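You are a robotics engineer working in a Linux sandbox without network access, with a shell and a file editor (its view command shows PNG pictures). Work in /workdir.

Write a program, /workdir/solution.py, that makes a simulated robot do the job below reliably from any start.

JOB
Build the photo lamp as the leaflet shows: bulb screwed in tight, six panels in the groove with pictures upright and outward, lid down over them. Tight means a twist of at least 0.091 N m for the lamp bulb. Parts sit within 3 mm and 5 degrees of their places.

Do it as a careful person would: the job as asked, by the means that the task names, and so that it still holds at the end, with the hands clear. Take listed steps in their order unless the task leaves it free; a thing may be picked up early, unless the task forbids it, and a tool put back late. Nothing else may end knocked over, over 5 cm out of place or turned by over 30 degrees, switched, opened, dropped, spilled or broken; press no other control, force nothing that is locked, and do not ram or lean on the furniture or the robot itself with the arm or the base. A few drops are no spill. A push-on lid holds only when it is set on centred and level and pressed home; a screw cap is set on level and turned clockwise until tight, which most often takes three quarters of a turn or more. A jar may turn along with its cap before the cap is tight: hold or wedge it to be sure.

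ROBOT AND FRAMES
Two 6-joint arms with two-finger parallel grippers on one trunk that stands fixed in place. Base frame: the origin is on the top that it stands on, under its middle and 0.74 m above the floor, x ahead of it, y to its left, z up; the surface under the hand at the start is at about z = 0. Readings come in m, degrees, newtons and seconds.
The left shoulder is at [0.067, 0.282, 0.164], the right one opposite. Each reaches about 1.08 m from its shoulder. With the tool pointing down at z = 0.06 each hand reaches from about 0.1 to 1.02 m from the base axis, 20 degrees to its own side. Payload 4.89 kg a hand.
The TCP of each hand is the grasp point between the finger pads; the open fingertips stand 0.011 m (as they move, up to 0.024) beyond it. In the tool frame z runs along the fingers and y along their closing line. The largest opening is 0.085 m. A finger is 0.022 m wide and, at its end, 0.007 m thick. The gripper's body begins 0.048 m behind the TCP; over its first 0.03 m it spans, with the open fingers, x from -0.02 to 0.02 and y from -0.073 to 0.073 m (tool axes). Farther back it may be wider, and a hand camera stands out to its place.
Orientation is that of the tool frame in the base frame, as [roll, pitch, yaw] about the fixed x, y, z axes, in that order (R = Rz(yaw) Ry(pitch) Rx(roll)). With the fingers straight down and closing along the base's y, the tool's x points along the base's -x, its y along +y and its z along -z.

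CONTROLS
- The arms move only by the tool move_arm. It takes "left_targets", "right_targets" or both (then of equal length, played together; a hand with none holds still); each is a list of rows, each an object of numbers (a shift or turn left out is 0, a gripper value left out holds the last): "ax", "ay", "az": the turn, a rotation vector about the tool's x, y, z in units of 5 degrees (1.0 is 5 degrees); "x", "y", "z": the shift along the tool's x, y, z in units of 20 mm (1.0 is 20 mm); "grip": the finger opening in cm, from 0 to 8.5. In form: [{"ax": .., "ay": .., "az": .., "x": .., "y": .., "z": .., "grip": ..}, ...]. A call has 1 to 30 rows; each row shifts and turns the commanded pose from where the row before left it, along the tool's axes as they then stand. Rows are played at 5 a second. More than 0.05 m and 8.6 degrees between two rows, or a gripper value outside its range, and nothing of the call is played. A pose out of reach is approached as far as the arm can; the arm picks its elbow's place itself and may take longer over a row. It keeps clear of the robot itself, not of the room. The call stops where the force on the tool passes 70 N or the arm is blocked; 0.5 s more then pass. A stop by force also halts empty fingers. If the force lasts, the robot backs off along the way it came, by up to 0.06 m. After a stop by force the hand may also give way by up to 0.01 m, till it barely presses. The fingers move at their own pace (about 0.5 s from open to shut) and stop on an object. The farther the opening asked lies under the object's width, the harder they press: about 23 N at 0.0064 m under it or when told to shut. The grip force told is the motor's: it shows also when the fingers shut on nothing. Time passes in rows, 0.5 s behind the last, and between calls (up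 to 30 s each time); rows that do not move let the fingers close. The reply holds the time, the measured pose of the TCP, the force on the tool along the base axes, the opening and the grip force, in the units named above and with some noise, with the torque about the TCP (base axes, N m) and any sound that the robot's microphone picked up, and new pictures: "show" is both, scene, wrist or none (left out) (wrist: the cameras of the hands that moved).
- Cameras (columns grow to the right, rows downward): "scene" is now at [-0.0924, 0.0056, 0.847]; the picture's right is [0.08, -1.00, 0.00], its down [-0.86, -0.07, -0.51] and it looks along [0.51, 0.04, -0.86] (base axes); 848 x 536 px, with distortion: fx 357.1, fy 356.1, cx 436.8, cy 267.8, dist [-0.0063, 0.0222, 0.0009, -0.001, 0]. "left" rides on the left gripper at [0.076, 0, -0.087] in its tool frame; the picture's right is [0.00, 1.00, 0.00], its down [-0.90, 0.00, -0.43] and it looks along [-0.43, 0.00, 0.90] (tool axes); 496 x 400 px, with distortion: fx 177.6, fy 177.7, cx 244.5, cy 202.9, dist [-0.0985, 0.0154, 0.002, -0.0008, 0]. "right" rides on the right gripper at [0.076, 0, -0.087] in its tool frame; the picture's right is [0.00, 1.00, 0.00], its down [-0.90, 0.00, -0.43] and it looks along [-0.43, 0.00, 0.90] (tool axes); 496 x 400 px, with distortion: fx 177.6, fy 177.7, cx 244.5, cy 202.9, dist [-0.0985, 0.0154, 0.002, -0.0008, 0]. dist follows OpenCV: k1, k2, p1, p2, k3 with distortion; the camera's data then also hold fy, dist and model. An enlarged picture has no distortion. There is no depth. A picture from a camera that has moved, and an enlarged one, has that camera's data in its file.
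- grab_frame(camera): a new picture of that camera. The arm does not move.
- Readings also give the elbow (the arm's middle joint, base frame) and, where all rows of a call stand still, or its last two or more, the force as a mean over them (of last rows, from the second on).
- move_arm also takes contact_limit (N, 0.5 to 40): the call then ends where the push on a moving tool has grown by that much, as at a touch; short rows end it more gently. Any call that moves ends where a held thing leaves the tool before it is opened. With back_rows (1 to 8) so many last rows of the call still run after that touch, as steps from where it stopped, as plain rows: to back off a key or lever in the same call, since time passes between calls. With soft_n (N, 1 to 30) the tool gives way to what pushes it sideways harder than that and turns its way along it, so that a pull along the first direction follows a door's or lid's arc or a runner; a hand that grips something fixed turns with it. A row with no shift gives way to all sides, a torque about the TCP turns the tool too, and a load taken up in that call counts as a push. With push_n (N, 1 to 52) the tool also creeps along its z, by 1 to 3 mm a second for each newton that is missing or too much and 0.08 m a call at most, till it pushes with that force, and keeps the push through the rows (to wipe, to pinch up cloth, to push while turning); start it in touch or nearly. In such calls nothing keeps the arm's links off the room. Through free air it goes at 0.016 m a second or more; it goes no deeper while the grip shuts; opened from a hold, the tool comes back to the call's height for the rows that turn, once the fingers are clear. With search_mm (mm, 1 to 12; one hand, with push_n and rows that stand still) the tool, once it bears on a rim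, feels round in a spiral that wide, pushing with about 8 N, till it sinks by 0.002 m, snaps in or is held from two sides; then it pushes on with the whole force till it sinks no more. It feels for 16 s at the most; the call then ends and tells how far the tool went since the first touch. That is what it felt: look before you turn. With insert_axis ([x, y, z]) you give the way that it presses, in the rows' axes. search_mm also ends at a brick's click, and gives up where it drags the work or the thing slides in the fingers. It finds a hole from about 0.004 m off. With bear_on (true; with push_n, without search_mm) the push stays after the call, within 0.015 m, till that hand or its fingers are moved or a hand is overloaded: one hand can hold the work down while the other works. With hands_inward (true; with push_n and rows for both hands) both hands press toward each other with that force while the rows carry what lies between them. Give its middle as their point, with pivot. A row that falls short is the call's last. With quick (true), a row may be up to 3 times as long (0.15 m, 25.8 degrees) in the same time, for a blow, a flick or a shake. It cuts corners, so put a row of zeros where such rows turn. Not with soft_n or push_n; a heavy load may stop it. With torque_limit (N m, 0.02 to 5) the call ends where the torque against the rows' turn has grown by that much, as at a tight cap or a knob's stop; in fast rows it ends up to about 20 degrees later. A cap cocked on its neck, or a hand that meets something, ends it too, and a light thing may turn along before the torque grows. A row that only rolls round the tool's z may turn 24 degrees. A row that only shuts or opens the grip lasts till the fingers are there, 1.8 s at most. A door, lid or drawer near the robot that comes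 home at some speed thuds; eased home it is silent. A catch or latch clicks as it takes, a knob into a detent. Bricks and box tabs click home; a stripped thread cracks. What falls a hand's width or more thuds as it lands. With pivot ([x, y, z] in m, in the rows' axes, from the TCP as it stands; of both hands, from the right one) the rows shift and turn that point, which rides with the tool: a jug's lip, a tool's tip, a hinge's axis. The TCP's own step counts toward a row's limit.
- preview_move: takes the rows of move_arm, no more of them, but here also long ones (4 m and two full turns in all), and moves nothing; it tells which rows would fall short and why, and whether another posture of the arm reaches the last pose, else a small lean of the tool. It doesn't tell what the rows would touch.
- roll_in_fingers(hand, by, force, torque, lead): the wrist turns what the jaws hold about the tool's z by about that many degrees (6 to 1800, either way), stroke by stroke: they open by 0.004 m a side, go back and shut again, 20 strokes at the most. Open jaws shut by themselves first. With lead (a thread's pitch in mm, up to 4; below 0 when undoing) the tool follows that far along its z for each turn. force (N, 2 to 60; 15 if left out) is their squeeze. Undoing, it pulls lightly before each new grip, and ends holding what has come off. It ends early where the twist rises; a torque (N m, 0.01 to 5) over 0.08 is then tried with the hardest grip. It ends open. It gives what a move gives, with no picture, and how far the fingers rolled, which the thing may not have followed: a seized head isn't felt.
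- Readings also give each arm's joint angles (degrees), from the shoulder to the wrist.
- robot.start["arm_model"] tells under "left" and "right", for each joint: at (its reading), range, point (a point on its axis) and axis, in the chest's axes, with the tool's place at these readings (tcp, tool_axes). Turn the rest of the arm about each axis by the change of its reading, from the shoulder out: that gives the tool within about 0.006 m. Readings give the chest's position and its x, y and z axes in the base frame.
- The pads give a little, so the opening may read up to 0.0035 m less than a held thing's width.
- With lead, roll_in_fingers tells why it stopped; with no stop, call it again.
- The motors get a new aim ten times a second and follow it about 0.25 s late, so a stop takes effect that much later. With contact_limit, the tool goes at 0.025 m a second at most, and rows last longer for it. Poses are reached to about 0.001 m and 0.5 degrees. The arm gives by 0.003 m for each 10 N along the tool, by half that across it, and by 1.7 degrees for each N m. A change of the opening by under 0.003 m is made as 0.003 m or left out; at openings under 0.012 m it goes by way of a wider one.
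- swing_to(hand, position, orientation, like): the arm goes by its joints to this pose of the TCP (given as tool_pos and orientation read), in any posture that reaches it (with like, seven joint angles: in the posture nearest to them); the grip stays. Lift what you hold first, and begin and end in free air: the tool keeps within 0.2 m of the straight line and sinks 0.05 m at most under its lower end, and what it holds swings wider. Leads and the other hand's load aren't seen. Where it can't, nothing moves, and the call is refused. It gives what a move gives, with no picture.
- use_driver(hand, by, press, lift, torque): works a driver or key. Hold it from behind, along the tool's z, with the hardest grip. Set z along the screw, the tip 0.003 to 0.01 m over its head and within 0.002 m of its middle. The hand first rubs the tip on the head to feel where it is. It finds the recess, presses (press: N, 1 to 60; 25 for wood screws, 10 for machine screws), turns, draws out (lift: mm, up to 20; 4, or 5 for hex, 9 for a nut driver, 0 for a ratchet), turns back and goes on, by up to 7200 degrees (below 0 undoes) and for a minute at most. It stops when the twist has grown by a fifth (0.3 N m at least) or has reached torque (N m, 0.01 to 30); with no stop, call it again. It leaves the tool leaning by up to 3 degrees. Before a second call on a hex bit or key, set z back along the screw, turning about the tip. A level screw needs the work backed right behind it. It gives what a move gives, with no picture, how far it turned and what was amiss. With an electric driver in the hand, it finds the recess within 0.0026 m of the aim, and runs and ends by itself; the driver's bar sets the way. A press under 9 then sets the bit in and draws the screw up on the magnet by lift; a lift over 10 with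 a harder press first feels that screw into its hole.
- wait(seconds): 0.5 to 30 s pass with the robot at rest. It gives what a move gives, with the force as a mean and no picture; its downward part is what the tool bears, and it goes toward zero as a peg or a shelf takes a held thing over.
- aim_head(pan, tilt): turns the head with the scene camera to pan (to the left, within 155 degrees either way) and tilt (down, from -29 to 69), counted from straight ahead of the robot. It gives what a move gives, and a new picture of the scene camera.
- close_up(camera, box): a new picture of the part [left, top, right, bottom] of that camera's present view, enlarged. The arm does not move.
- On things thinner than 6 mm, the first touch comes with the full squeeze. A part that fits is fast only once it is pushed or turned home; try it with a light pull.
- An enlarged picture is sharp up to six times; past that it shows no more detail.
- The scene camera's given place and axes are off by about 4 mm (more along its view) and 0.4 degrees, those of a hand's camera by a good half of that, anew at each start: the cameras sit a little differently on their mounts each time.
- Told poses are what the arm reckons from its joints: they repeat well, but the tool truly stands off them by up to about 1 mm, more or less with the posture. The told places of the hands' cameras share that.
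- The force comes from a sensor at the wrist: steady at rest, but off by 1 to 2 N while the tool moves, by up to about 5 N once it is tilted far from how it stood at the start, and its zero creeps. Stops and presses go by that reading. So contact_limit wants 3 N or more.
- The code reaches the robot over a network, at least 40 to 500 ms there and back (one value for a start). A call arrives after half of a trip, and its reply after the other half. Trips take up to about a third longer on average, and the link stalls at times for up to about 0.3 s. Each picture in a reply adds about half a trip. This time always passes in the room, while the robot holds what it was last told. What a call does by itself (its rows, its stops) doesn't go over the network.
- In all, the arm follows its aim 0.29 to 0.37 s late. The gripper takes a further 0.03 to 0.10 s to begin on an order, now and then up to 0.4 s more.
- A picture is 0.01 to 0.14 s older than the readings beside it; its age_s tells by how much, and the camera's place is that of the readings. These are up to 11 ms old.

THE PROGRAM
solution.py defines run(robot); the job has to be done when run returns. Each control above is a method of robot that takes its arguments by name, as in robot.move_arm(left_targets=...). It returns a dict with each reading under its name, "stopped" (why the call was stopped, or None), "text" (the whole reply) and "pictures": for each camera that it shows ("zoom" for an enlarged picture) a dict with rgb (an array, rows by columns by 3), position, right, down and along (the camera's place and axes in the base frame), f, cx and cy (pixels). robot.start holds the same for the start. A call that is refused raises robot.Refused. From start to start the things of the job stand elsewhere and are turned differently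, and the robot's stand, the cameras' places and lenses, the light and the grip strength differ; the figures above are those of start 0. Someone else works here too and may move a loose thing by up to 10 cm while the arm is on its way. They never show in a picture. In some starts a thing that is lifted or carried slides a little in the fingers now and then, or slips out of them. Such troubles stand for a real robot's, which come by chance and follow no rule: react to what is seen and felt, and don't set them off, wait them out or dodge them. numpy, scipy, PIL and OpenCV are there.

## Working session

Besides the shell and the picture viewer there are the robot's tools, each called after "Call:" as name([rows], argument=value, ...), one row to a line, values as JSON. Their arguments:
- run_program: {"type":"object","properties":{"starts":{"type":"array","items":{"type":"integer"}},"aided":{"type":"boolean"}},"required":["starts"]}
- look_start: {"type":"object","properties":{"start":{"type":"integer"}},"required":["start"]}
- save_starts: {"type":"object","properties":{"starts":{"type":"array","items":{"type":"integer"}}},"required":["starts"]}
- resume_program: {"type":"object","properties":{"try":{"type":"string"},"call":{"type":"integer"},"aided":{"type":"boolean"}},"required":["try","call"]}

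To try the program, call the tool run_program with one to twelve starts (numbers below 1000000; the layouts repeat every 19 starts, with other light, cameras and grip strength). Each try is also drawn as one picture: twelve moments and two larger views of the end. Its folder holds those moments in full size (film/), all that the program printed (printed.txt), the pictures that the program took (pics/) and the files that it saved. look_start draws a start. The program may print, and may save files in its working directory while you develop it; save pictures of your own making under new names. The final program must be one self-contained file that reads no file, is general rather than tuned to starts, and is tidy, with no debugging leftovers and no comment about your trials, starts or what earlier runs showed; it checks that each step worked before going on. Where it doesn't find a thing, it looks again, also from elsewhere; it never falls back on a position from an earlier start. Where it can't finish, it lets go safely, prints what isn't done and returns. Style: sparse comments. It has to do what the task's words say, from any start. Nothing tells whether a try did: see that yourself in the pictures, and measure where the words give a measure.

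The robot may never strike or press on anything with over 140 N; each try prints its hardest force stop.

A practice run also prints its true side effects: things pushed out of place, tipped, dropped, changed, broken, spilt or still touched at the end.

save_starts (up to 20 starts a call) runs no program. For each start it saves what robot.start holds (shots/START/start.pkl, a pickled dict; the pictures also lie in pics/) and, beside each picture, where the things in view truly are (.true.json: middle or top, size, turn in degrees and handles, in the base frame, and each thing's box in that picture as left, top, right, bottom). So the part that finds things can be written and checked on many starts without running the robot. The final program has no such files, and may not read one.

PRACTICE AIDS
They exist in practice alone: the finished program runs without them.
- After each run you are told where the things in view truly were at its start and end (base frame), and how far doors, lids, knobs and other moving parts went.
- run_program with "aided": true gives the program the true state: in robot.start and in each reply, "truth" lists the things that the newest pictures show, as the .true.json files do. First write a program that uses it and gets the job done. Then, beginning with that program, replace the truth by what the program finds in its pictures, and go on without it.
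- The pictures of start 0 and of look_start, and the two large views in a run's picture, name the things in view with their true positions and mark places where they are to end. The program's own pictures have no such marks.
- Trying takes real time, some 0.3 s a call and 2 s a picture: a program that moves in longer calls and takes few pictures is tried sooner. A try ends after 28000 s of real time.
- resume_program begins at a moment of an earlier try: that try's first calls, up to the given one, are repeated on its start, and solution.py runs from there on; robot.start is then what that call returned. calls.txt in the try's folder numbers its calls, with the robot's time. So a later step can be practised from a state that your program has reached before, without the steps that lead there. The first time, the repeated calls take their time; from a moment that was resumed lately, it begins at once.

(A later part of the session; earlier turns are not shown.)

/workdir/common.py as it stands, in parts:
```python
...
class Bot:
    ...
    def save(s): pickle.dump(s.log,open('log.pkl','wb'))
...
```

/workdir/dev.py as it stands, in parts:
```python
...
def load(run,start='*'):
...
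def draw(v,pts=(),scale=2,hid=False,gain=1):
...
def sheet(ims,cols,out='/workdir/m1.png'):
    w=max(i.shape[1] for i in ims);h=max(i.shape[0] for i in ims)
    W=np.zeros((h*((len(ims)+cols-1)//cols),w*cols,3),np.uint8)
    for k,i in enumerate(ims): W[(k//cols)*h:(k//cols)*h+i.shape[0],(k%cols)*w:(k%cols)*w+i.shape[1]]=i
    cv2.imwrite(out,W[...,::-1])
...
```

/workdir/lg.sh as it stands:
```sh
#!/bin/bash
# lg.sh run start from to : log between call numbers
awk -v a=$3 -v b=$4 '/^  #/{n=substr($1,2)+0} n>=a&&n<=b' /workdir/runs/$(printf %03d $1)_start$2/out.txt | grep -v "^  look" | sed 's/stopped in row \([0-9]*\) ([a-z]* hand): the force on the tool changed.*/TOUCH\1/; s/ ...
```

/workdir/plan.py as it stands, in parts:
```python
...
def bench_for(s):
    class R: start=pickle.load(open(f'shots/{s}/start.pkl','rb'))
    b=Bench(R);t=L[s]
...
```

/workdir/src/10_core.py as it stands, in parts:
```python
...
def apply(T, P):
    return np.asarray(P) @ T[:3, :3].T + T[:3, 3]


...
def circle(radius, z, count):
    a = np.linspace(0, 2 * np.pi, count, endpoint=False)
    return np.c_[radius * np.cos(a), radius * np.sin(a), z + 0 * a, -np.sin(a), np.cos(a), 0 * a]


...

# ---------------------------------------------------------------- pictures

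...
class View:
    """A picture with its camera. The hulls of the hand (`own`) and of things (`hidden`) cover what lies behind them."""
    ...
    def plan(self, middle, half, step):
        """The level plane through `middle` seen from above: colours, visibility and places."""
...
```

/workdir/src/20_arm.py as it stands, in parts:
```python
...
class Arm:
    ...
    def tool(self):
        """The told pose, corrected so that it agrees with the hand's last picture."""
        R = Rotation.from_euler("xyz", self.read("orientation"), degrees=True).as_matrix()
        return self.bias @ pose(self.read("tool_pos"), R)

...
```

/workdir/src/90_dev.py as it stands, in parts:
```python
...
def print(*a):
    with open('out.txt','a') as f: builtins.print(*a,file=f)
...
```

View /workdir/runs/023_start0/film.png

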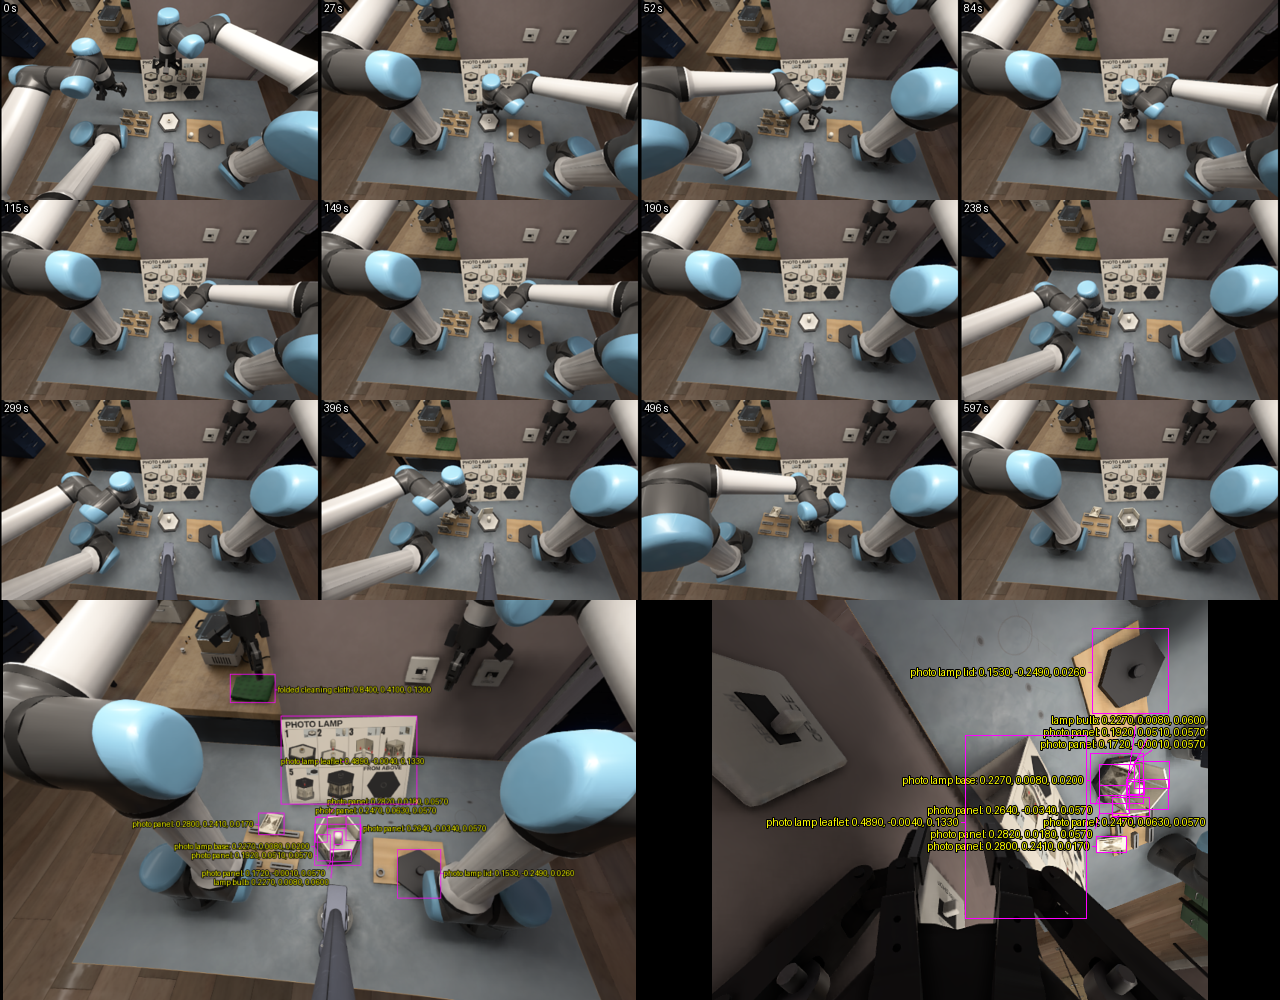

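```bash
cd /workdir; ls shots/0 shots/0/pics; cat mont.py; python mont.py m1.png 4 $(for i in 0 1 2 3 4 5 6 7 8 9 10 11; do ls shots/$i/pics/*scene.png; done); python -c "
from PIL import Image
im=Image.open('m1.png');print(im.size);im.thumbnail((2000,2000));im.save('m1.png')"
```

```text
shots/0:
pics
start.pkl

shots/0/pics:
000_left.json
000_left.png
000_left.true.json
000_right.json
000_right.png
000_right.true.json
000_scene.json
000_scene.png
000_scene.true.json
import sys
from PIL import Image
out=sys.argv[1]; cols=int(sys.argv[2]); ims=[Image.open(f).convert('RGB') for f in sys.argv[3:]]
w=max(i.width for i in ims); h=max(i.height for i in ims)
W=Image.new('RGB',(w*cols,h*((len(ims)+cols-1)//cols)))
for k,i in enumerate(ims): W.paste(i,((k%cols)*w,(k//cols)*h))
W.save(out)
(3392, 1608)
```

View /workdir/m1.png

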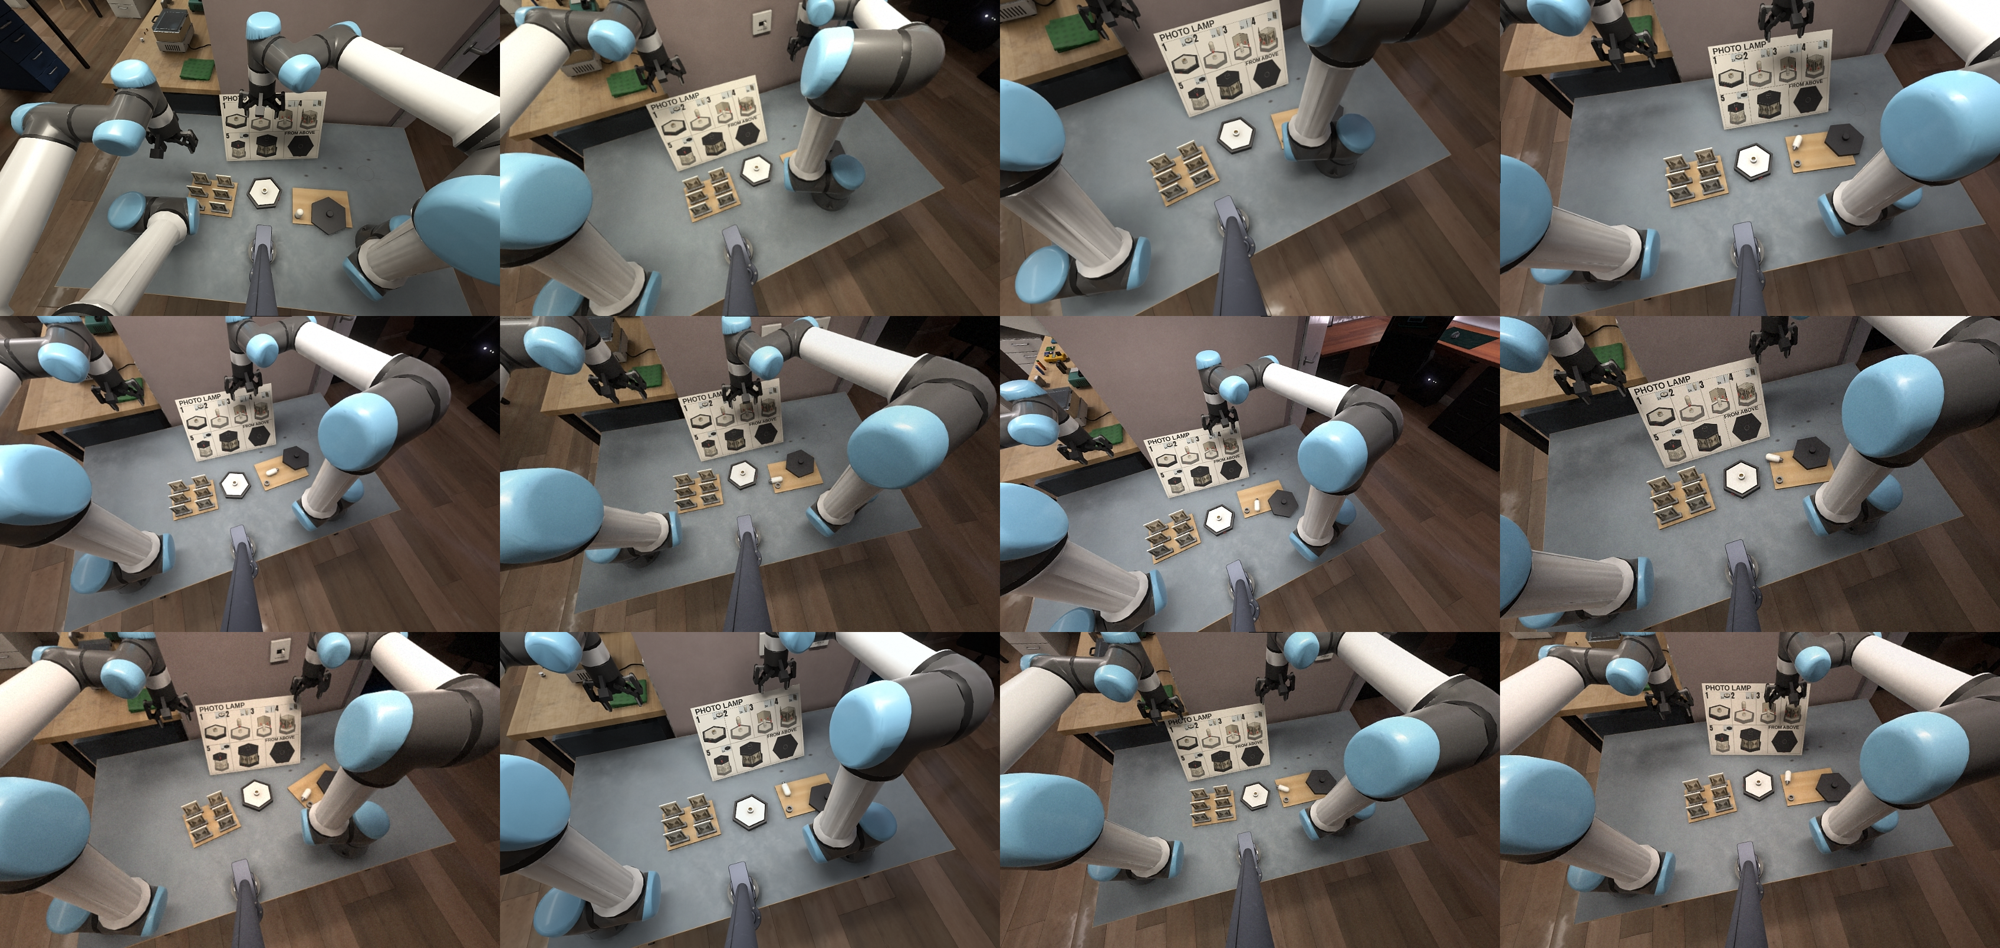

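```bash
cd /workdir; cat > t9.py <<'E'
from dev import *
import pickle,json
ims=[]
for s in range(19):
    st=pickle.load(open(f'shots/{s}/start.pkl','rb'))
    v=View(st['pictures']['scene'])
    step=.004
    rgb,seen,P=v.plan(np.array([.45,0,0]),[.55,.8],step)
    im=np.clip(rgb*1.3,0,255).astype(np.uint8).copy()
    for x in (0,.5,.6,.7,.8):
        j=int((x+.1)/step);im[::3,j]=(255,255,0) if x!=.6 else (255,0,0)
    for y in (-.28,.28):
        cv2.circle(im,(int(.7/step),int((y+.8)/step)),3,(0,255,0),-1)
    im=np.ascontiguousarray(np.rot90(im)[:, ::-1])
    cv2.putText(im,str(s),(5,20),0,.7,(255,255,255),2)
    ims.append(im)
sheet(ims,5)
E
python t9.py
```

```text
(no output)
```

View /workdir/m1.png

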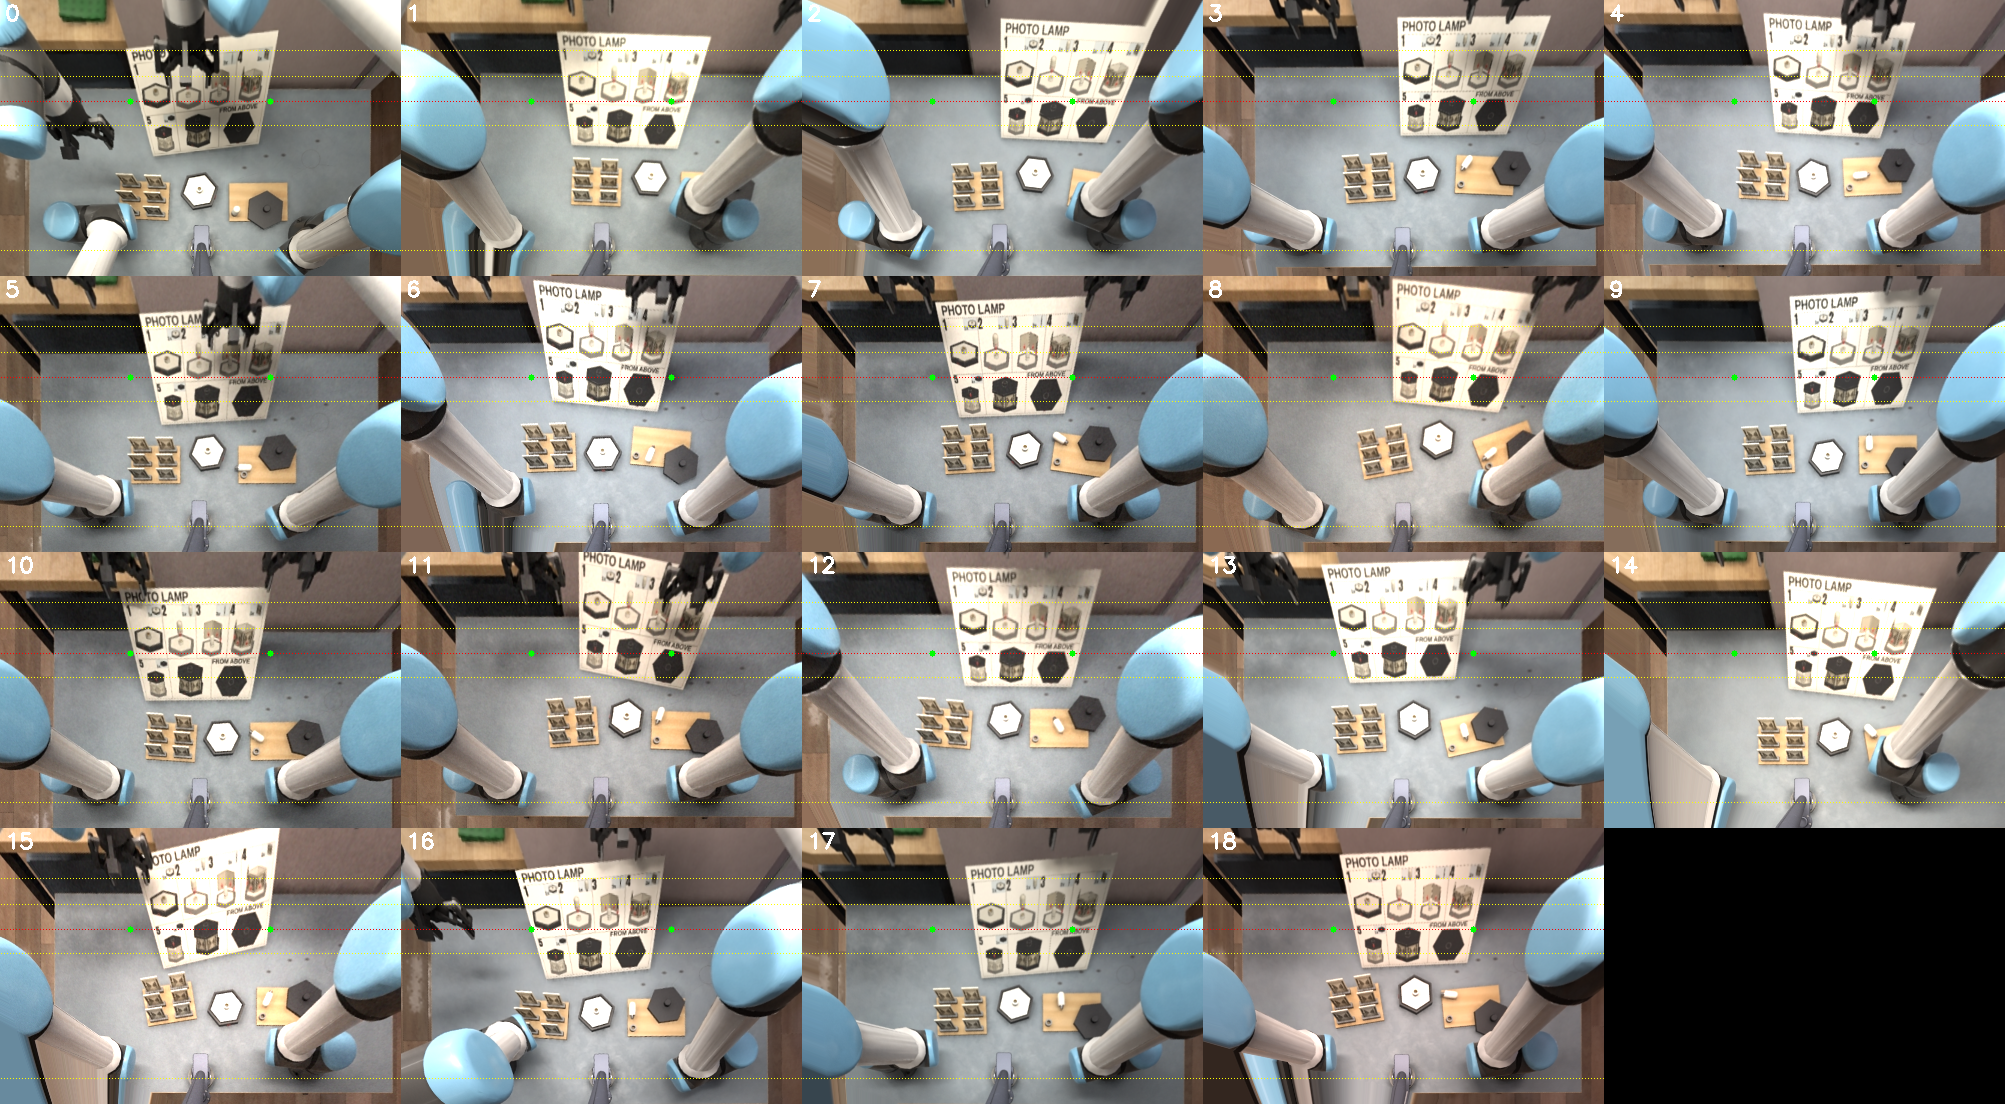

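```bash
cd /workdir
grep -n "Trouble\|left the tool" runs/023_start0/out.txt runs/023_start2/out.txt | cut -c1-330; ./lg.sh 23 0 240 262; ls runs/023_start0/pics | tail -30 | tr '\n' ' '
```

```text
runs/023_start0/out.txt:101:Trouble with panel 1 of 6: stopped in row 16 (right hand): the force on the tool passed its limit at 70 N (the readings are from after the stop); the commanded pose is now the measured one
runs/023_start0/out.txt:243:  #207 go l t 395.9 [0.2046, 0.1453, 0.2093] err [0. 0. 0.] [0. 0. 0.] F [0.6, 0.1, 0.4] T -0.03 w 0.0 18.6 stopped in row 4 (left hand): the held thing left the tool; the commanded pose is now the measured one ['heard: thud']
runs/023_start0/out.txt:244:Trouble with panel 3 of 6: the panel slipped out of the fingers
runs/023_start0/out.txt:389:Trouble with panel 6 of 6: no panel can be brought to the groove
runs/023_start0/out.txt:396:Trouble with panel 6 of 6: no panel can be brought to the groove
runs/023_start0/out.txt:402:Trouble with panel 6 of 6: no panel can be brought to the groove
runs/023_start0/out.txt:407:Trouble with panel 6 of 6: no panel can be brought to the groove
runs/023_start0/out.txt:412:Trouble with panel 6 of 6: no panel can be brought to the groove
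runs/023_start0/out.txt:417:Trouble with panel 6 of 6: no panel can be brought to the groove
runs/023_start2/out.txt:165:  #160 go l t 355.5 [0.1756, 0.0349, 0.1753] err [0. 0. 0.] [0. 0. 0.] F [-0.2, -0.7, -0.8] T 0.0 w 0.0 32.8 stopped in row 9 (left hand): the held thing left the tool; the commanded pose is now the measured one 
runs/023_start2/out.txt:166:Trouble with panel 2 of 6: the panel slipped out of the fingers
runs/023_start2/out.txt:180:  #173 go l t 377.1 [0.2271, 0.1367, 0.2041] err [0. 0. 0.] [0. 0. 0.] F [0.3, -0.6, -0.1] T 0.01 w 0.0 31.6 stopped in row 10 (left hand): the held thing left the tool; the commanded pose is now the measured one 
runs/023_start2/out.txt:181:Trouble with panel 2 of 6: the panel slipped out of the fingers
runs/023_start2/out.txt:354:Trouble with panel 5 of 6: no panel can be brought to the groove
runs/023_start2/out.txt:361:Trouble with panel 5 of 6: no panel can be brought to the groove
runs/023_start2/out.txt:367:Trouble with panel 5 of 6: no panel can be brought to the groove
runs/023_start2/out.txt:372:Trouble with panel 5 of 6: no panel can be brought to the groove
runs/023_start2/out.txt:377:Trouble with panel 5 of 6: no panel can be brought to the groove
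runs/023_start2/out.txt:382:Trouble with panel 5 of 6: no panel can be brought to the groove
 #240 grip l [0.1949,0.2762,0.0858] err [0. 0.2 0.8] [0.4 0.1 0.2] F [0.8,-0.8,0.6] T 0.04 w 0.0039 19.3 
 #241 go l [0.1683,0.2767,0.2091] err [0.3 -0. 0.9] [0. 0.1 0.2] F [1.0,-0.4,0.6] T 0.03 w 0.0039 19.2 
sideways [0.0004 -0.0743] 0.9833 59
held panel -0.4862
 #244 go l [0.2631,-0.0361,0.2096] err [0.4 -0.3 0.2] [-0.1 0.3 0.] F [0.8,1.0,-1.0] T -0.01 w 0.0039 19.0 
held panel -2.7755e-14
base [-0.8351 -0.5331] -19.9744 0.8699 107
 #247 go l [0.2617,-0.0357,0.2015] err [0.5 -0.2 0.6] [0.3 0.3 0.] F [0.2,0.9,-0.1] T 0.0 w 0.0039 19.1 
 #248 go l [0.2619,-0.0359,0.1119] err [0.4 -0.1 1.5] [0.1 0.3 0.1] F [0.7,0.8,0.3] T -0.01 w 0.0039 19.0 
held panel 5.5511e-14
base [0.5496 0.4379] -19.9280 0.9183 90
 #251 go l [0.262,-0.0358,0.1064] err [0.3 0.1 1.2] [-0.1 0.1 0.1] F [1.1,0.5,0.3] T -0.02 w 0.0039 19.2 
foot [0.0403 -0.0639 17.64]
 #252 go l [0.2624,-0.0371,0.1042] err [0.4 -0.9 1.1] [0.3 0.5 -0.] F [1.4,0.0,-0.2] T -0.03 w 0.0039 19.2 
foot [0.7056 0.1256 15.4343]
 #253 go l [0.2629,-0.0357,0.1019] err [1. -0.6 0.8] [0.2 0.3 -0.] F [0.7,0.9,-0.4] T 0.0 w 0.0039 19.0 
foot [-0.7142 0.4312 13.1394]
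 #254 go l [0.2629,-0.0355,0.0902] err [0. 0. 0.] [0. 0. 0.] F [0.3,0.4,-0.4] T 0.0 w 0.0039 18.5 TOUCH14
foot after [-0.8475 0.2572 1.4397]
 #255 grip l [0.2629,-0.0355,0.0901] err [-0. 0. -0.1] [0. 0. 0.] F [0.3,-0.2,-0.6] T -0.01 w 0.02 0.0 
 #256 go l [0.2621,-0.035,0.1453] err [-0.8 0.4 0.1] [0. 0. 0.] F [0.6,1.0,-0.2] T -0.02 w 0.02 0.0 
CHECKPOINT 256 panel 5 of 6
PANEL 3 left 5 [176.6929 -0. 34.3456]
 #257 go l [0.1387,0.2773,0.1388] err [-1.2 -0.3 -0.8] [-0.1 -0.1 0.2] F [1.4,-1.0,0.9] T 0.09 w 0.0247 0.0 
board [0.1927 0.2269] -2.0581 0.7980 83
 #260 go l [0.1398,0.2785,0.133] err [-0.9 0. -0.5] [-0.3 -0.2 0.1] F [0.9,-1.1,1.1] T 0.06 w 0.0247 0.0 
 #261 go l [0.1391,0.278,0.0859] err [-1.4 -0.2 -0.3] [-0. -0.3 -0.2] F [1.4,-1.4,0.9] T 0.1 w 0.0247 0.0 
 #262 grip l [0.139,0.278,0.0859] err [-1.5 -0.2 -0.3] [-0. -0.3 0.3] F [0.1,-0.6,1.4] T 0.02 w 0.0039 19.1 
347_zoom.json 347_zoom.png 350_zoom.json 350_zoom.png 354_zoom.json 354_zoom.png 362_left.json 362_left.png 364_right.json 364_right.png 368_left.json 368_left.png 371_right.json 371_right.png 374_left.json 374_left.png 376_right.json 376_right.png 378_left.json 378_left.png 380_right.json 380_right.png 382_left.json 382_left.png 384_right.json 384_right.png 386_left.json 386_left.png 388_right.json 388_right.png 
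```

```bash
cd /workdir; cat > t9.py <<'E'
from dev import *
V=load(23,0)
for k,v in enumerate(V): print(k,v.hand[0],v.size,v.tool[:3,3].round(3),'held' if v.held is not None else '',end=' | ')
E
python t9.py
```

```text
0 r [496 400] [ 0.33  -0.199  0.35 ]  | 1 r [496 394] [0.222 0.031 0.17 ]  | 2 r [496 394] [0.207 0.008 0.135]  | 3 r [496 394] [ 0.228 -0.01   0.17 ]  | 4 r [496 394] [0.246 0.012 0.134]  | 5 l [496 394] [0.247 0.008 0.171]  | 6 l [496 394] [0.232 0.027 0.134]  | 7 l [496 394] [0.208 0.012 0.169]  | 8 l [496 394] [ 0.223 -0.012  0.134]  | 9 r [496 400] [ 0.336 -0.202  0.357]  | 10 r [496 394] [ 0.336 -0.202  0.357]  | 11 r [496 394] [ 0.142 -0.13   0.164]  | 12 r [496 394] [ 0.142 -0.13   0.119]  | 13 r [496 394] [0.226 0.007 0.125] held | 14 r [496 394] [0.226 0.007 0.125] held | 15 r [496 394] [0.226 0.011 0.135]  | 16 l [496 400] [0.599 0.281 0.38 ]  | 17 r [496 400] [ 0.596 -0.276  0.379]  | 18 l [496 394] [0.133 0.185 0.141]  | 19 l [496 394] [0.136 0.177 0.141]  | 20 l [496 394] [0.162 0.177 0.21 ] held | 21 l [496 394] [0.245 0.063 0.209] held | 22 l [496 394] [0.248 0.062 0.112] held | 23 l [496 394] [0.192 0.176 0.141]  | 24 l [496 394] [0.165 0.177 0.209] held | 25 l [496 394] [0.283 0.018 0.209] held | 26 l [496 394] [0.176 0.176 0.209] held | 27 l [496 394] [0.164 0.176 0.209] held | 28 l [496 394] [0.282 0.017 0.21 ] held | 29 l [496 394] [0.282 0.017 0.111] held | 30 l [496 394] [0.174 0.177 0.209] held | 31 l [496 394] [0.164 0.177 0.209] held | 32 l [496 394] [0.283 0.01  0.209] held | 33 l [496 394] [0.174 0.176 0.208] held | 34 l [496 394] [0.164 0.177 0.209] held | 35 l [496 394] [0.284 0.017 0.208] held | 36 l [496 394] [0.283 0.017 0.111] held | 37 l [496 394] [0.251 0.274 0.14 ]  | 38 l [496 394] [0.225 0.275 0.209] held | 39 l [496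 400] [0.205 0.145 0.21 ]  | 40 r [496 400] [ 0.596 -0.276  0.379]  | 41 l [496 394] [0.247 0.174 0.141]  | 42 l [496 394] [0.22  0.174 0.209] held | 43 l [496 394] [0.191 0.051 0.209] held | 44 l [496 394] [0.193 0.051 0.112] held | 45 l [496 394] [0.196 0.275 0.141]  | 46 l [496 394] [0.169 0.277 0.21 ] held | 47 l [496 394] [ 0.263 -0.036  0.21 ] held | 48 l [496 394] [ 0.262 -0.035  0.113] held | 49 l [496 394] [0.139 0.278 0.139]  | 50 l [496 394] [0.165 0.278 0.209] held | 51 l [496 394] [ 0.171 -0.002  0.209] held | 52 l [496 394] [ 0.172 -0.001  0.11 ] held | 53 l [496 394] [0.154 0.278 0.208] held | 54 l [496 394] [0.166 0.278 0.208] held | 55 l [496 394] [ 0.172 -0.     0.208] held | 56 l [496 394] [ 0.171 -0.001  0.112] held | 57 l [496 394] [0.155 0.277 0.21 ] held | 58 l [496 394] [0.165 0.279 0.208] held | 59 l [496 394] [ 0.172 -0.     0.209] held | 60 l [496 394] [ 0.172 -0.002  0.112] held | 61 l [496 400] [ 0.171 -0.     0.147]  | 62 r [496 400] [ 0.596 -0.276  0.379]  | 63 l [496 400] [ 0.176 -0.023  0.203]  | 64 r [496 400] [ 0.596 -0.276  0.379]  | 65 l [496 400] [ 0.176 -0.023  0.203]  | 66 r [496 400] [ 0.596 -0.276  0.379]  | 67 l [496 400] [ 0.176 -0.023  0.203]  | 68 r [496 400] [ 0.596 -0.276  0.379]  | 69 l [496 400] [ 0.176 -0.023  0.203]  | 70 r [496 400] [ 0.596 -0.276  0.379]  | 71 l [496 400] [ 0.176 -0.023  0.203]  | 72 r [496 400] [ 0.596 -0.276  0.379]  | 
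```

```bash
cd /workdir; cat > t9.py <<'E'
from dev import *
V=load(23,0)
sheet([draw(V[k],scale=1) for k in (18,37,39,41,45,49)],3)
E
python t9.py; python - <<'E'
import json
for t in json.load(open('/workdir/shots/0/pics/000_scene.true.json')) if isinstance(json.load(open('/workdir/shots/0/pics/000_scene.true.json')),list) else [json.load(open('/workdir/shots/0/pics/000_scene.true.json'))]: print(str(t)[:420])
E
```

```text
{'time_s': 0.0, 'things': [{'name': 'photo lamp base', 'centre': [0.227, 0.008, 0.02], 'size': [0.15, 0.13, 0.04], 'yaw': -19.0, 'tilt': 0, 'foot_top_z': [0.0, 0.04], 'box': [418, 300, 479, 355]}, {'name': 'photo panel', 'centre': [0.142, 0.278, 0.054], 'size': [0.059, 0.004, 0.09], 'yaw': -92.0, 'tilt': 3, 'foot_top_z': [0.009, 0.099], 'box': [335, 339, 344, 354]}, {'name': 'photo panel', 'centre': [0.194, 0.276, 0.
```

View /workdir/m1.png

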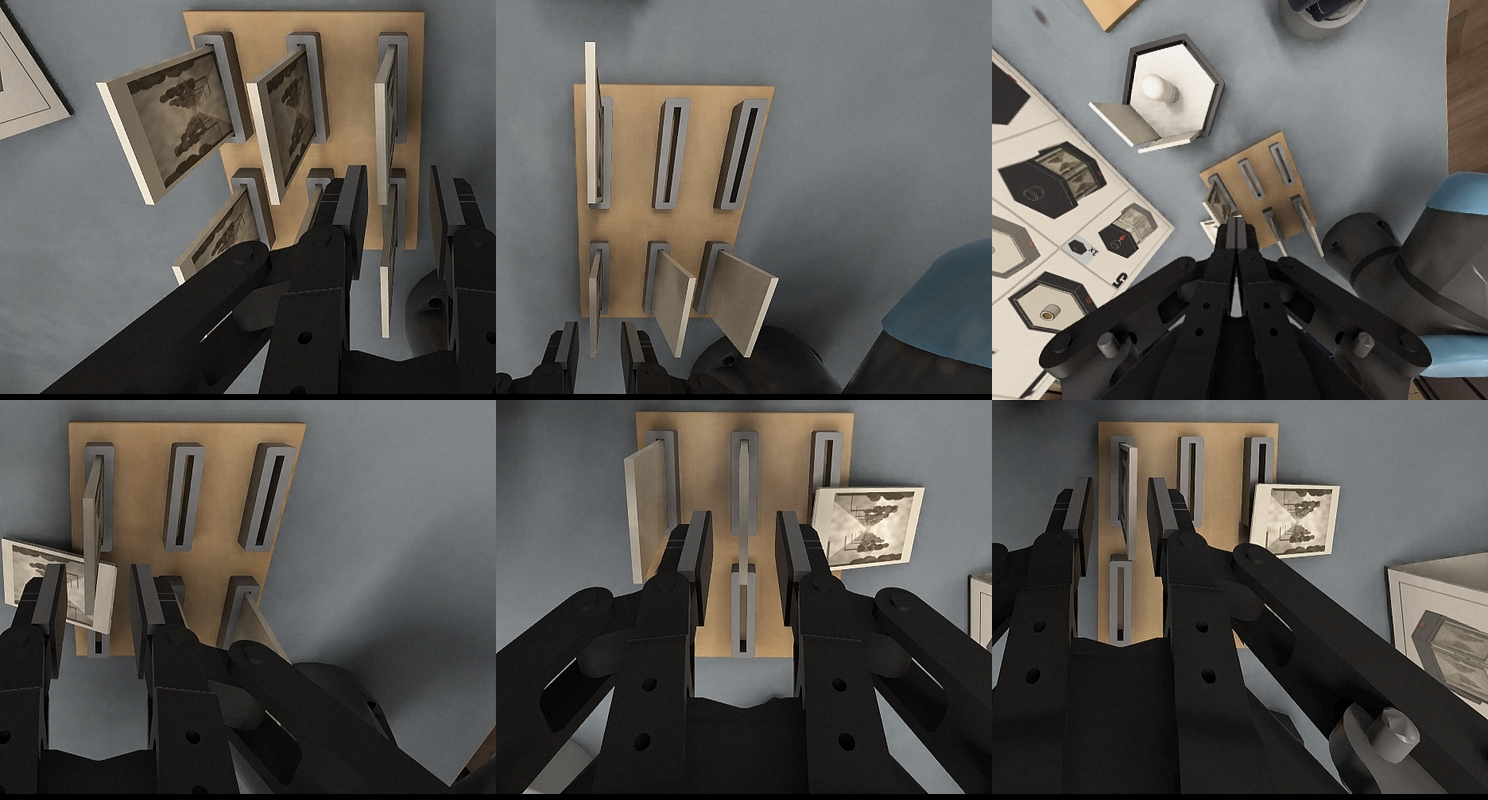

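```bash
cd /workdir; grep -v "^  #" runs/023_start0/out.txt | sed -n '/look 23/,/look 37/p' | grep -v "^base\|^board\|^foot " | cut -c1-70 | tr '\n' ';'; cat > t9.py <<'E'
from dev import *
V=load(23,0)
ims=[]
for k in (24,25,26,27,28,29,30,31,32,33,34,35):
    v=V[k];T=v.tool@v.held
    P=apply(T,np.array([[x,y,z] for x in (-.0295,.0295) for y in (-.002,.002) for z in (0,.09)]))
    im=draw(v,[(P,(255,0,0))],1);cv2.putText(im,str(k),(5,20),0,.7,(255,255,0),2);ims.append(im)
sheet(ims,4)
E
python t9.py
```

```text
  look 23 left;  look 24 left;sideways [-0.0003 -0.0116] 1.0 60;held panel 0.08031977414843516;  look 25 left;held panel -3.028908959113421;REGRIP;  look 26 left;stands [ 0.8876  0.3808 12.0749];  look 27 left;sideways [-0.0003  0.0004] 1.0 60;held panel 0.2421554476626231;  look 28 left;held panel -0.09224655879388338;  look 29 left;held panel 11.992855136105991;REGRIP;  look 30 left;stands [0.5767 0.3081 0.3135];  look 31 left;sideways [-0.0004  0.0431] 1.0 60;held panel -6.950187440972172;  look 32 left;held panel -0.0898206307504458;REGRIP;  look 33 left;stands [ 1.8878 -0.2431 29.5448];  look 34 left;sideways [-0.0003 -0.0034] 1.0 60;held panel -0.32233547389240447;  look 35 left;held panel -0.1840596266149061;  look 36 left;held panel 12.467763524513064;CHECKPOINT 197 panel 3 of 6;PANEL 2 left 3 [  0. 180.   0.];  look 37 left;
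```

View /workdir/m1.png

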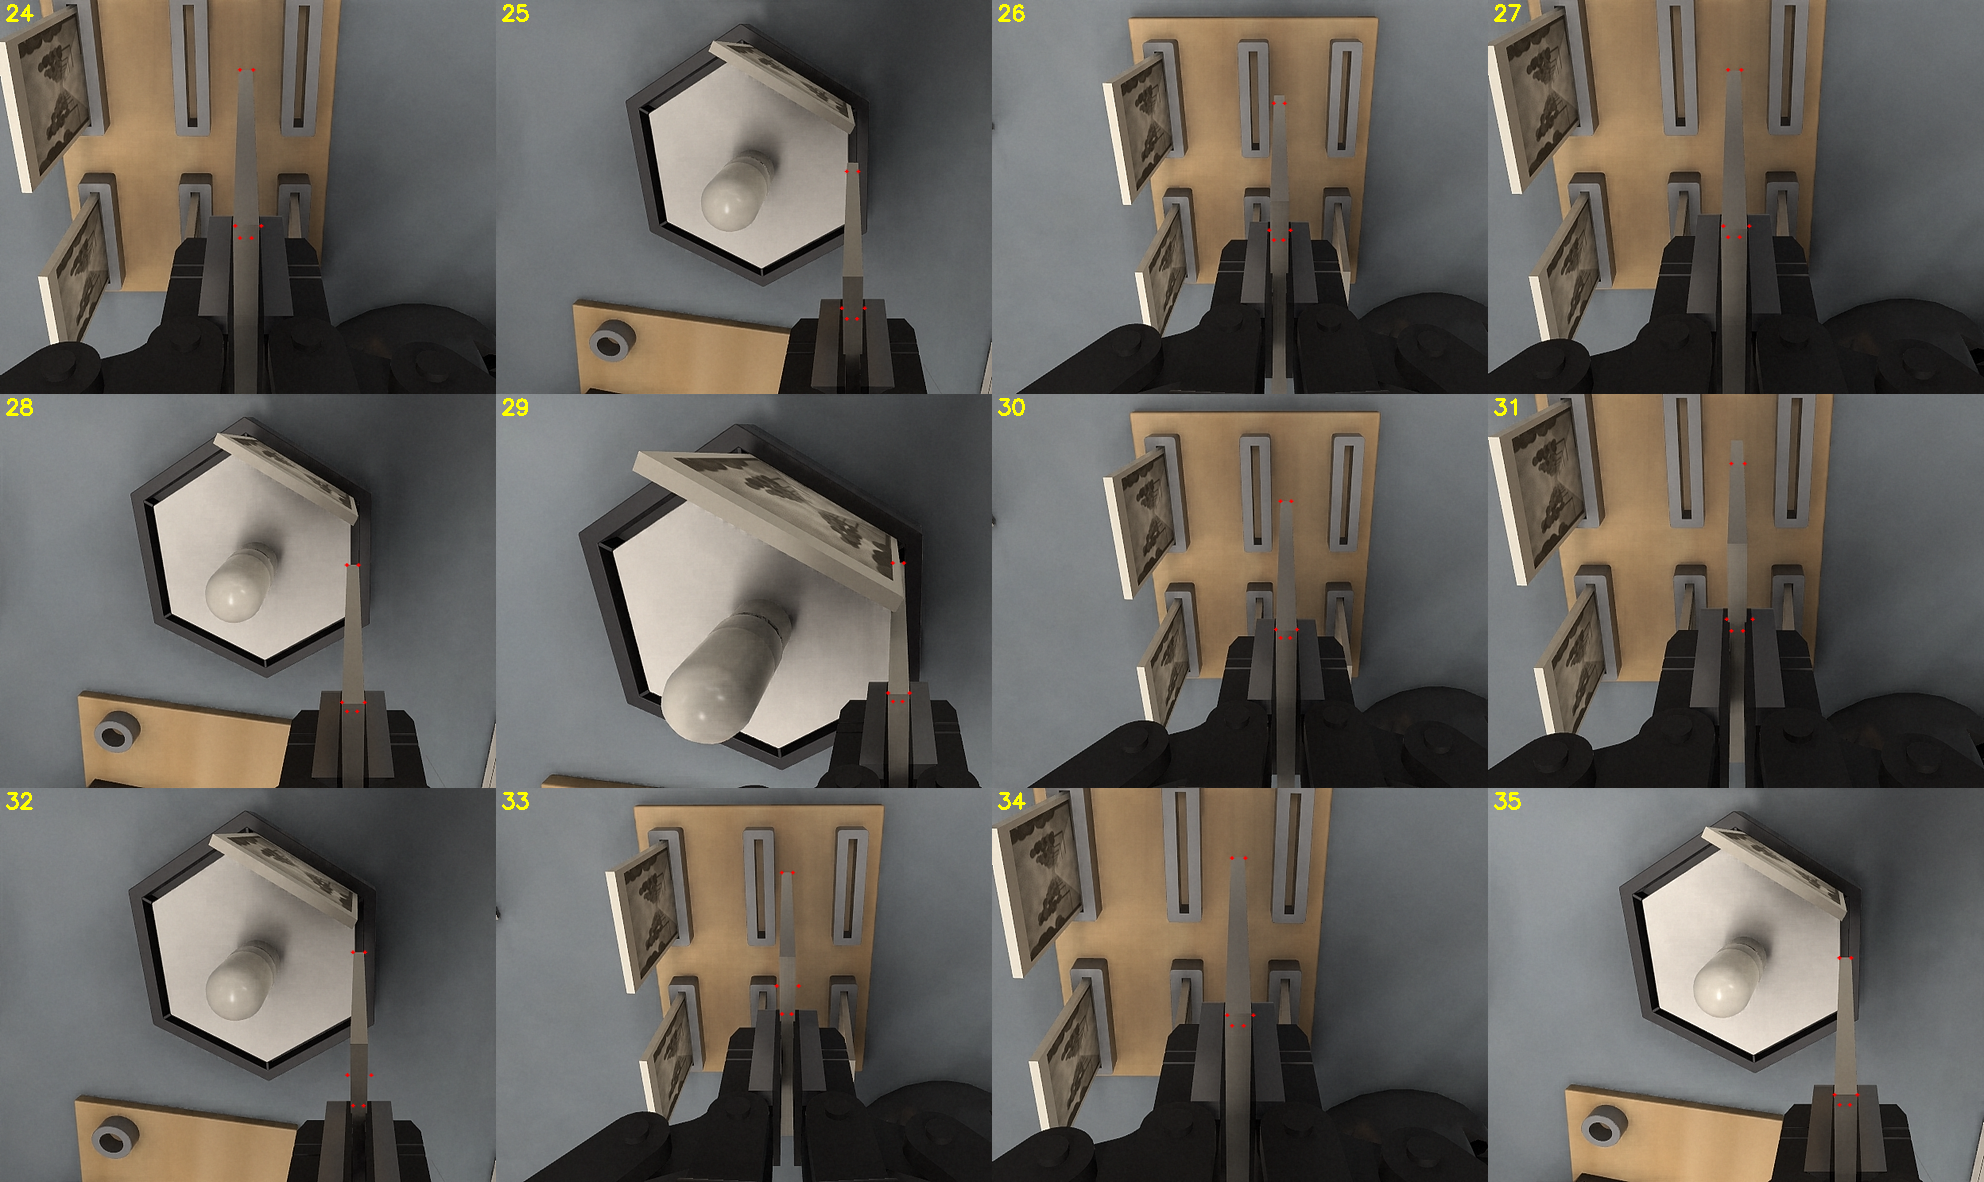

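```bash
cd /workdir
cat plan.py; head -c 1500 truth.txt
```

```text
from dev import *
import re,time
print=lambda *a,**k:None
import builtins
L={};cur=None
for l in open('truth.txt'):
    if l.startswith('=='): cur=int(l.split()[1]);L[cur]={};continue
    m=re.match(r'\s*([a-z ]+?) \[([^]]*)\] \[[^]]*\] (\S+) (\S+)',l)
    if m: L[cur].setdefault(m.group(1),(np.array(eval(m.group(2))),float(m.group(3)),float(m.group(4))))
def bench_for(s):
    class R: start=pickle.load(open(f'shots/{s}/start.pkl','rb'))
    b=Bench(R);t=L[s]
    f=lambda n,dy=0,z=0:flat(*t[n][0][:2],t[n][1]+dy,z)
    b.base=f('photo lamp base');b.lid=f('photo lamp lid',0,.009)
    T=f('photo lamp leaflet',90);b.leaflet=T@pose(-.09*X)
    if 'panel board' in t: b.board=f('panel board',90)
    else: b.board=f('photo panel',90)@pose([.055,-.05,0])
    if 'lamp bulb' in t:
        c,yaw,tilt=t['lamp bulb'];b.bulb=pose(c-.033*Z) if tilt<45 else lying_bulb(c,yaw+90)
    b.left.aim,b.right.aim=b.berth(b.left),b.berth(b.right)
    if s==1: b.bulb=pose([.178,-.329,.01])
    if s==2: b.bulb=lying_bulb(np.array([.171,-.336,.022]),133)
    return b
if __name__=='__main__':
  for s in range(19):
    b=bench_for(s);out=[s];t0=time.time()
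    for flip in (0,1):
      if flip:
          if stands_upright(b.bulb): break
          b.bulb=b.bulb@pose(.066*Z,turn(180*X))
      try:
        arm,kind,G=plan_bulb(b);T=squared(b.bulb)@G;out+=[arm.name[0],kind,int(round(angle(-Z,T[:3,2])))]
        arm.held=inv(G)
        while kind!='dome':
            arm.held=arm.held@flat(0,0,heading(arm.held[2]));kind,gs=NEXT_GRASPS[kind];M,G=plan_meeting(b,arm,gs);arm=b.other(arm);arm.held=inv(G);out.append(str(M[:3,3]))
        def tool_for(z,yaw):
            axis = arm.held[:3, 2]
            R = downward(Z, yaw)[:3, :3] @ turn(angle(axis, -Z) * unit(np.cross(axis, -Z) + 1e-12))
            return pose(b.base[:3, 3] + z * Z - R @ arm.held[:3, 3], R)
        out+=[free_arc(b,arm,lambda y:tool_for(ENTRY_Z,y))[1],free_arc(b,arm,lambda y:downward(b.base[:3,3]+.08*Z,y))[1],'|']
      except Trouble as e: out.append(str(e))
    try: arm,G=plan_lid(b);out+=['lid',arm.name[0],int(round(angle(-Z,G[:3,2])))]
    except Trouble as e: out.append(str(e))
    try:
      b.bulb=None;b.turned=900
      for face in range(6):
        arm,k,G=plan_panel(b,face);b.waiting.remove(k);b.filled.append(face);out.append(f'{arm.name[0]}{k}:{int(round(angle(-Z,G[:3,2])))}')
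    except Trouble as e: out.append(str(e))
    builtins.print(*out,round(time.time()-t0,1))
==  0 [0.2523, 0.2949, 0.2764] [-179.9, 0.2, -180.0] [0.3869, 0.0361, 0.3128] [180.0, 0.0, 180.0] [4.7, 59.5] [-0.0001, 0.0, 0.1641]
   photo lamp base [0.227, 0.008, 0.02] [0.15, 0.13, 0.04] -19.0 0 [0.0, 0.04] 
   photo panel [0.142, 0.278, 0.054] [0.059, 0.004, 0.09] -92.0 3 [0.009, 0.099] 
   photo panel [0.194, 0.276, 0.054] [0.059, 0.004, 0.09] -92.0 0 [0.009, 0.099] 
   photo panel [0.252, 0.274, 0.054] [0.059, 0.004, 0.09] -92.0 3 [0.009, 0.099] 
   photo panel [0.138, 0.178, 0.054] [0.059, 0.004, 0.09] -92.0 3 [0.009, 0.099] 
   photo panel [0.19, 0.176, 0.054] [0.059, 0.004, 0.09] -92.0 0 [0.009, 0.099] 
   photo panel [0.248, 0.174, 0.054] [0.059, 0.004, 0.09] -92.0 3 [0.009, 0.099] 
   photo lamp lid [0.153, -0.249, 0.026] [0.15, 0.13, 0.034] -4.0 0 [0.009, 0.043] 
   lamp bulb [0.142, -0.13, 0.043] [0.026, 0.026, 0.066] -89.0 0 [0.01, 0.076] 
   photo lamp leaflet [0.489, -0.004, 0.133] [0.42, 0.193, 0.265] -83.0 0 [0.0, 0.265] 
   panel board [0.193, 0.226, 0.012] [0.196, 0.15, 0.023] -92.0 0 [0.0, 0.023] 
   lid board [0.188, -0.224, 0.012] [0.23, 0.15, 0.023] -89.0 0 [0.0, 0.023] 
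==  1 [0.5606, 0.0221, 0.3132] [-180.0, 0.0, -180.0] [0.5716, -0.5299, 0.2633] [180.0, 0.1, 179.9] [-24.1, 60.3] [0.0, -0.0002, 0.1641]
   photo lamp base [0.271, -0.186, 0.02] [0.15, 0.13, 0.04] 146.0 0 [0.0, 0.04] 
   photo panel [0.189, 0.077, 0.054] [0.059, 0.004, 0.09] -92.0 3 [0.009, 0.099] 
   photo panel [0.242, 0.075, 0.054] [0.059, 0.004, 0.09] -92.0 0 [0.009, 0.099] 
   ph
```

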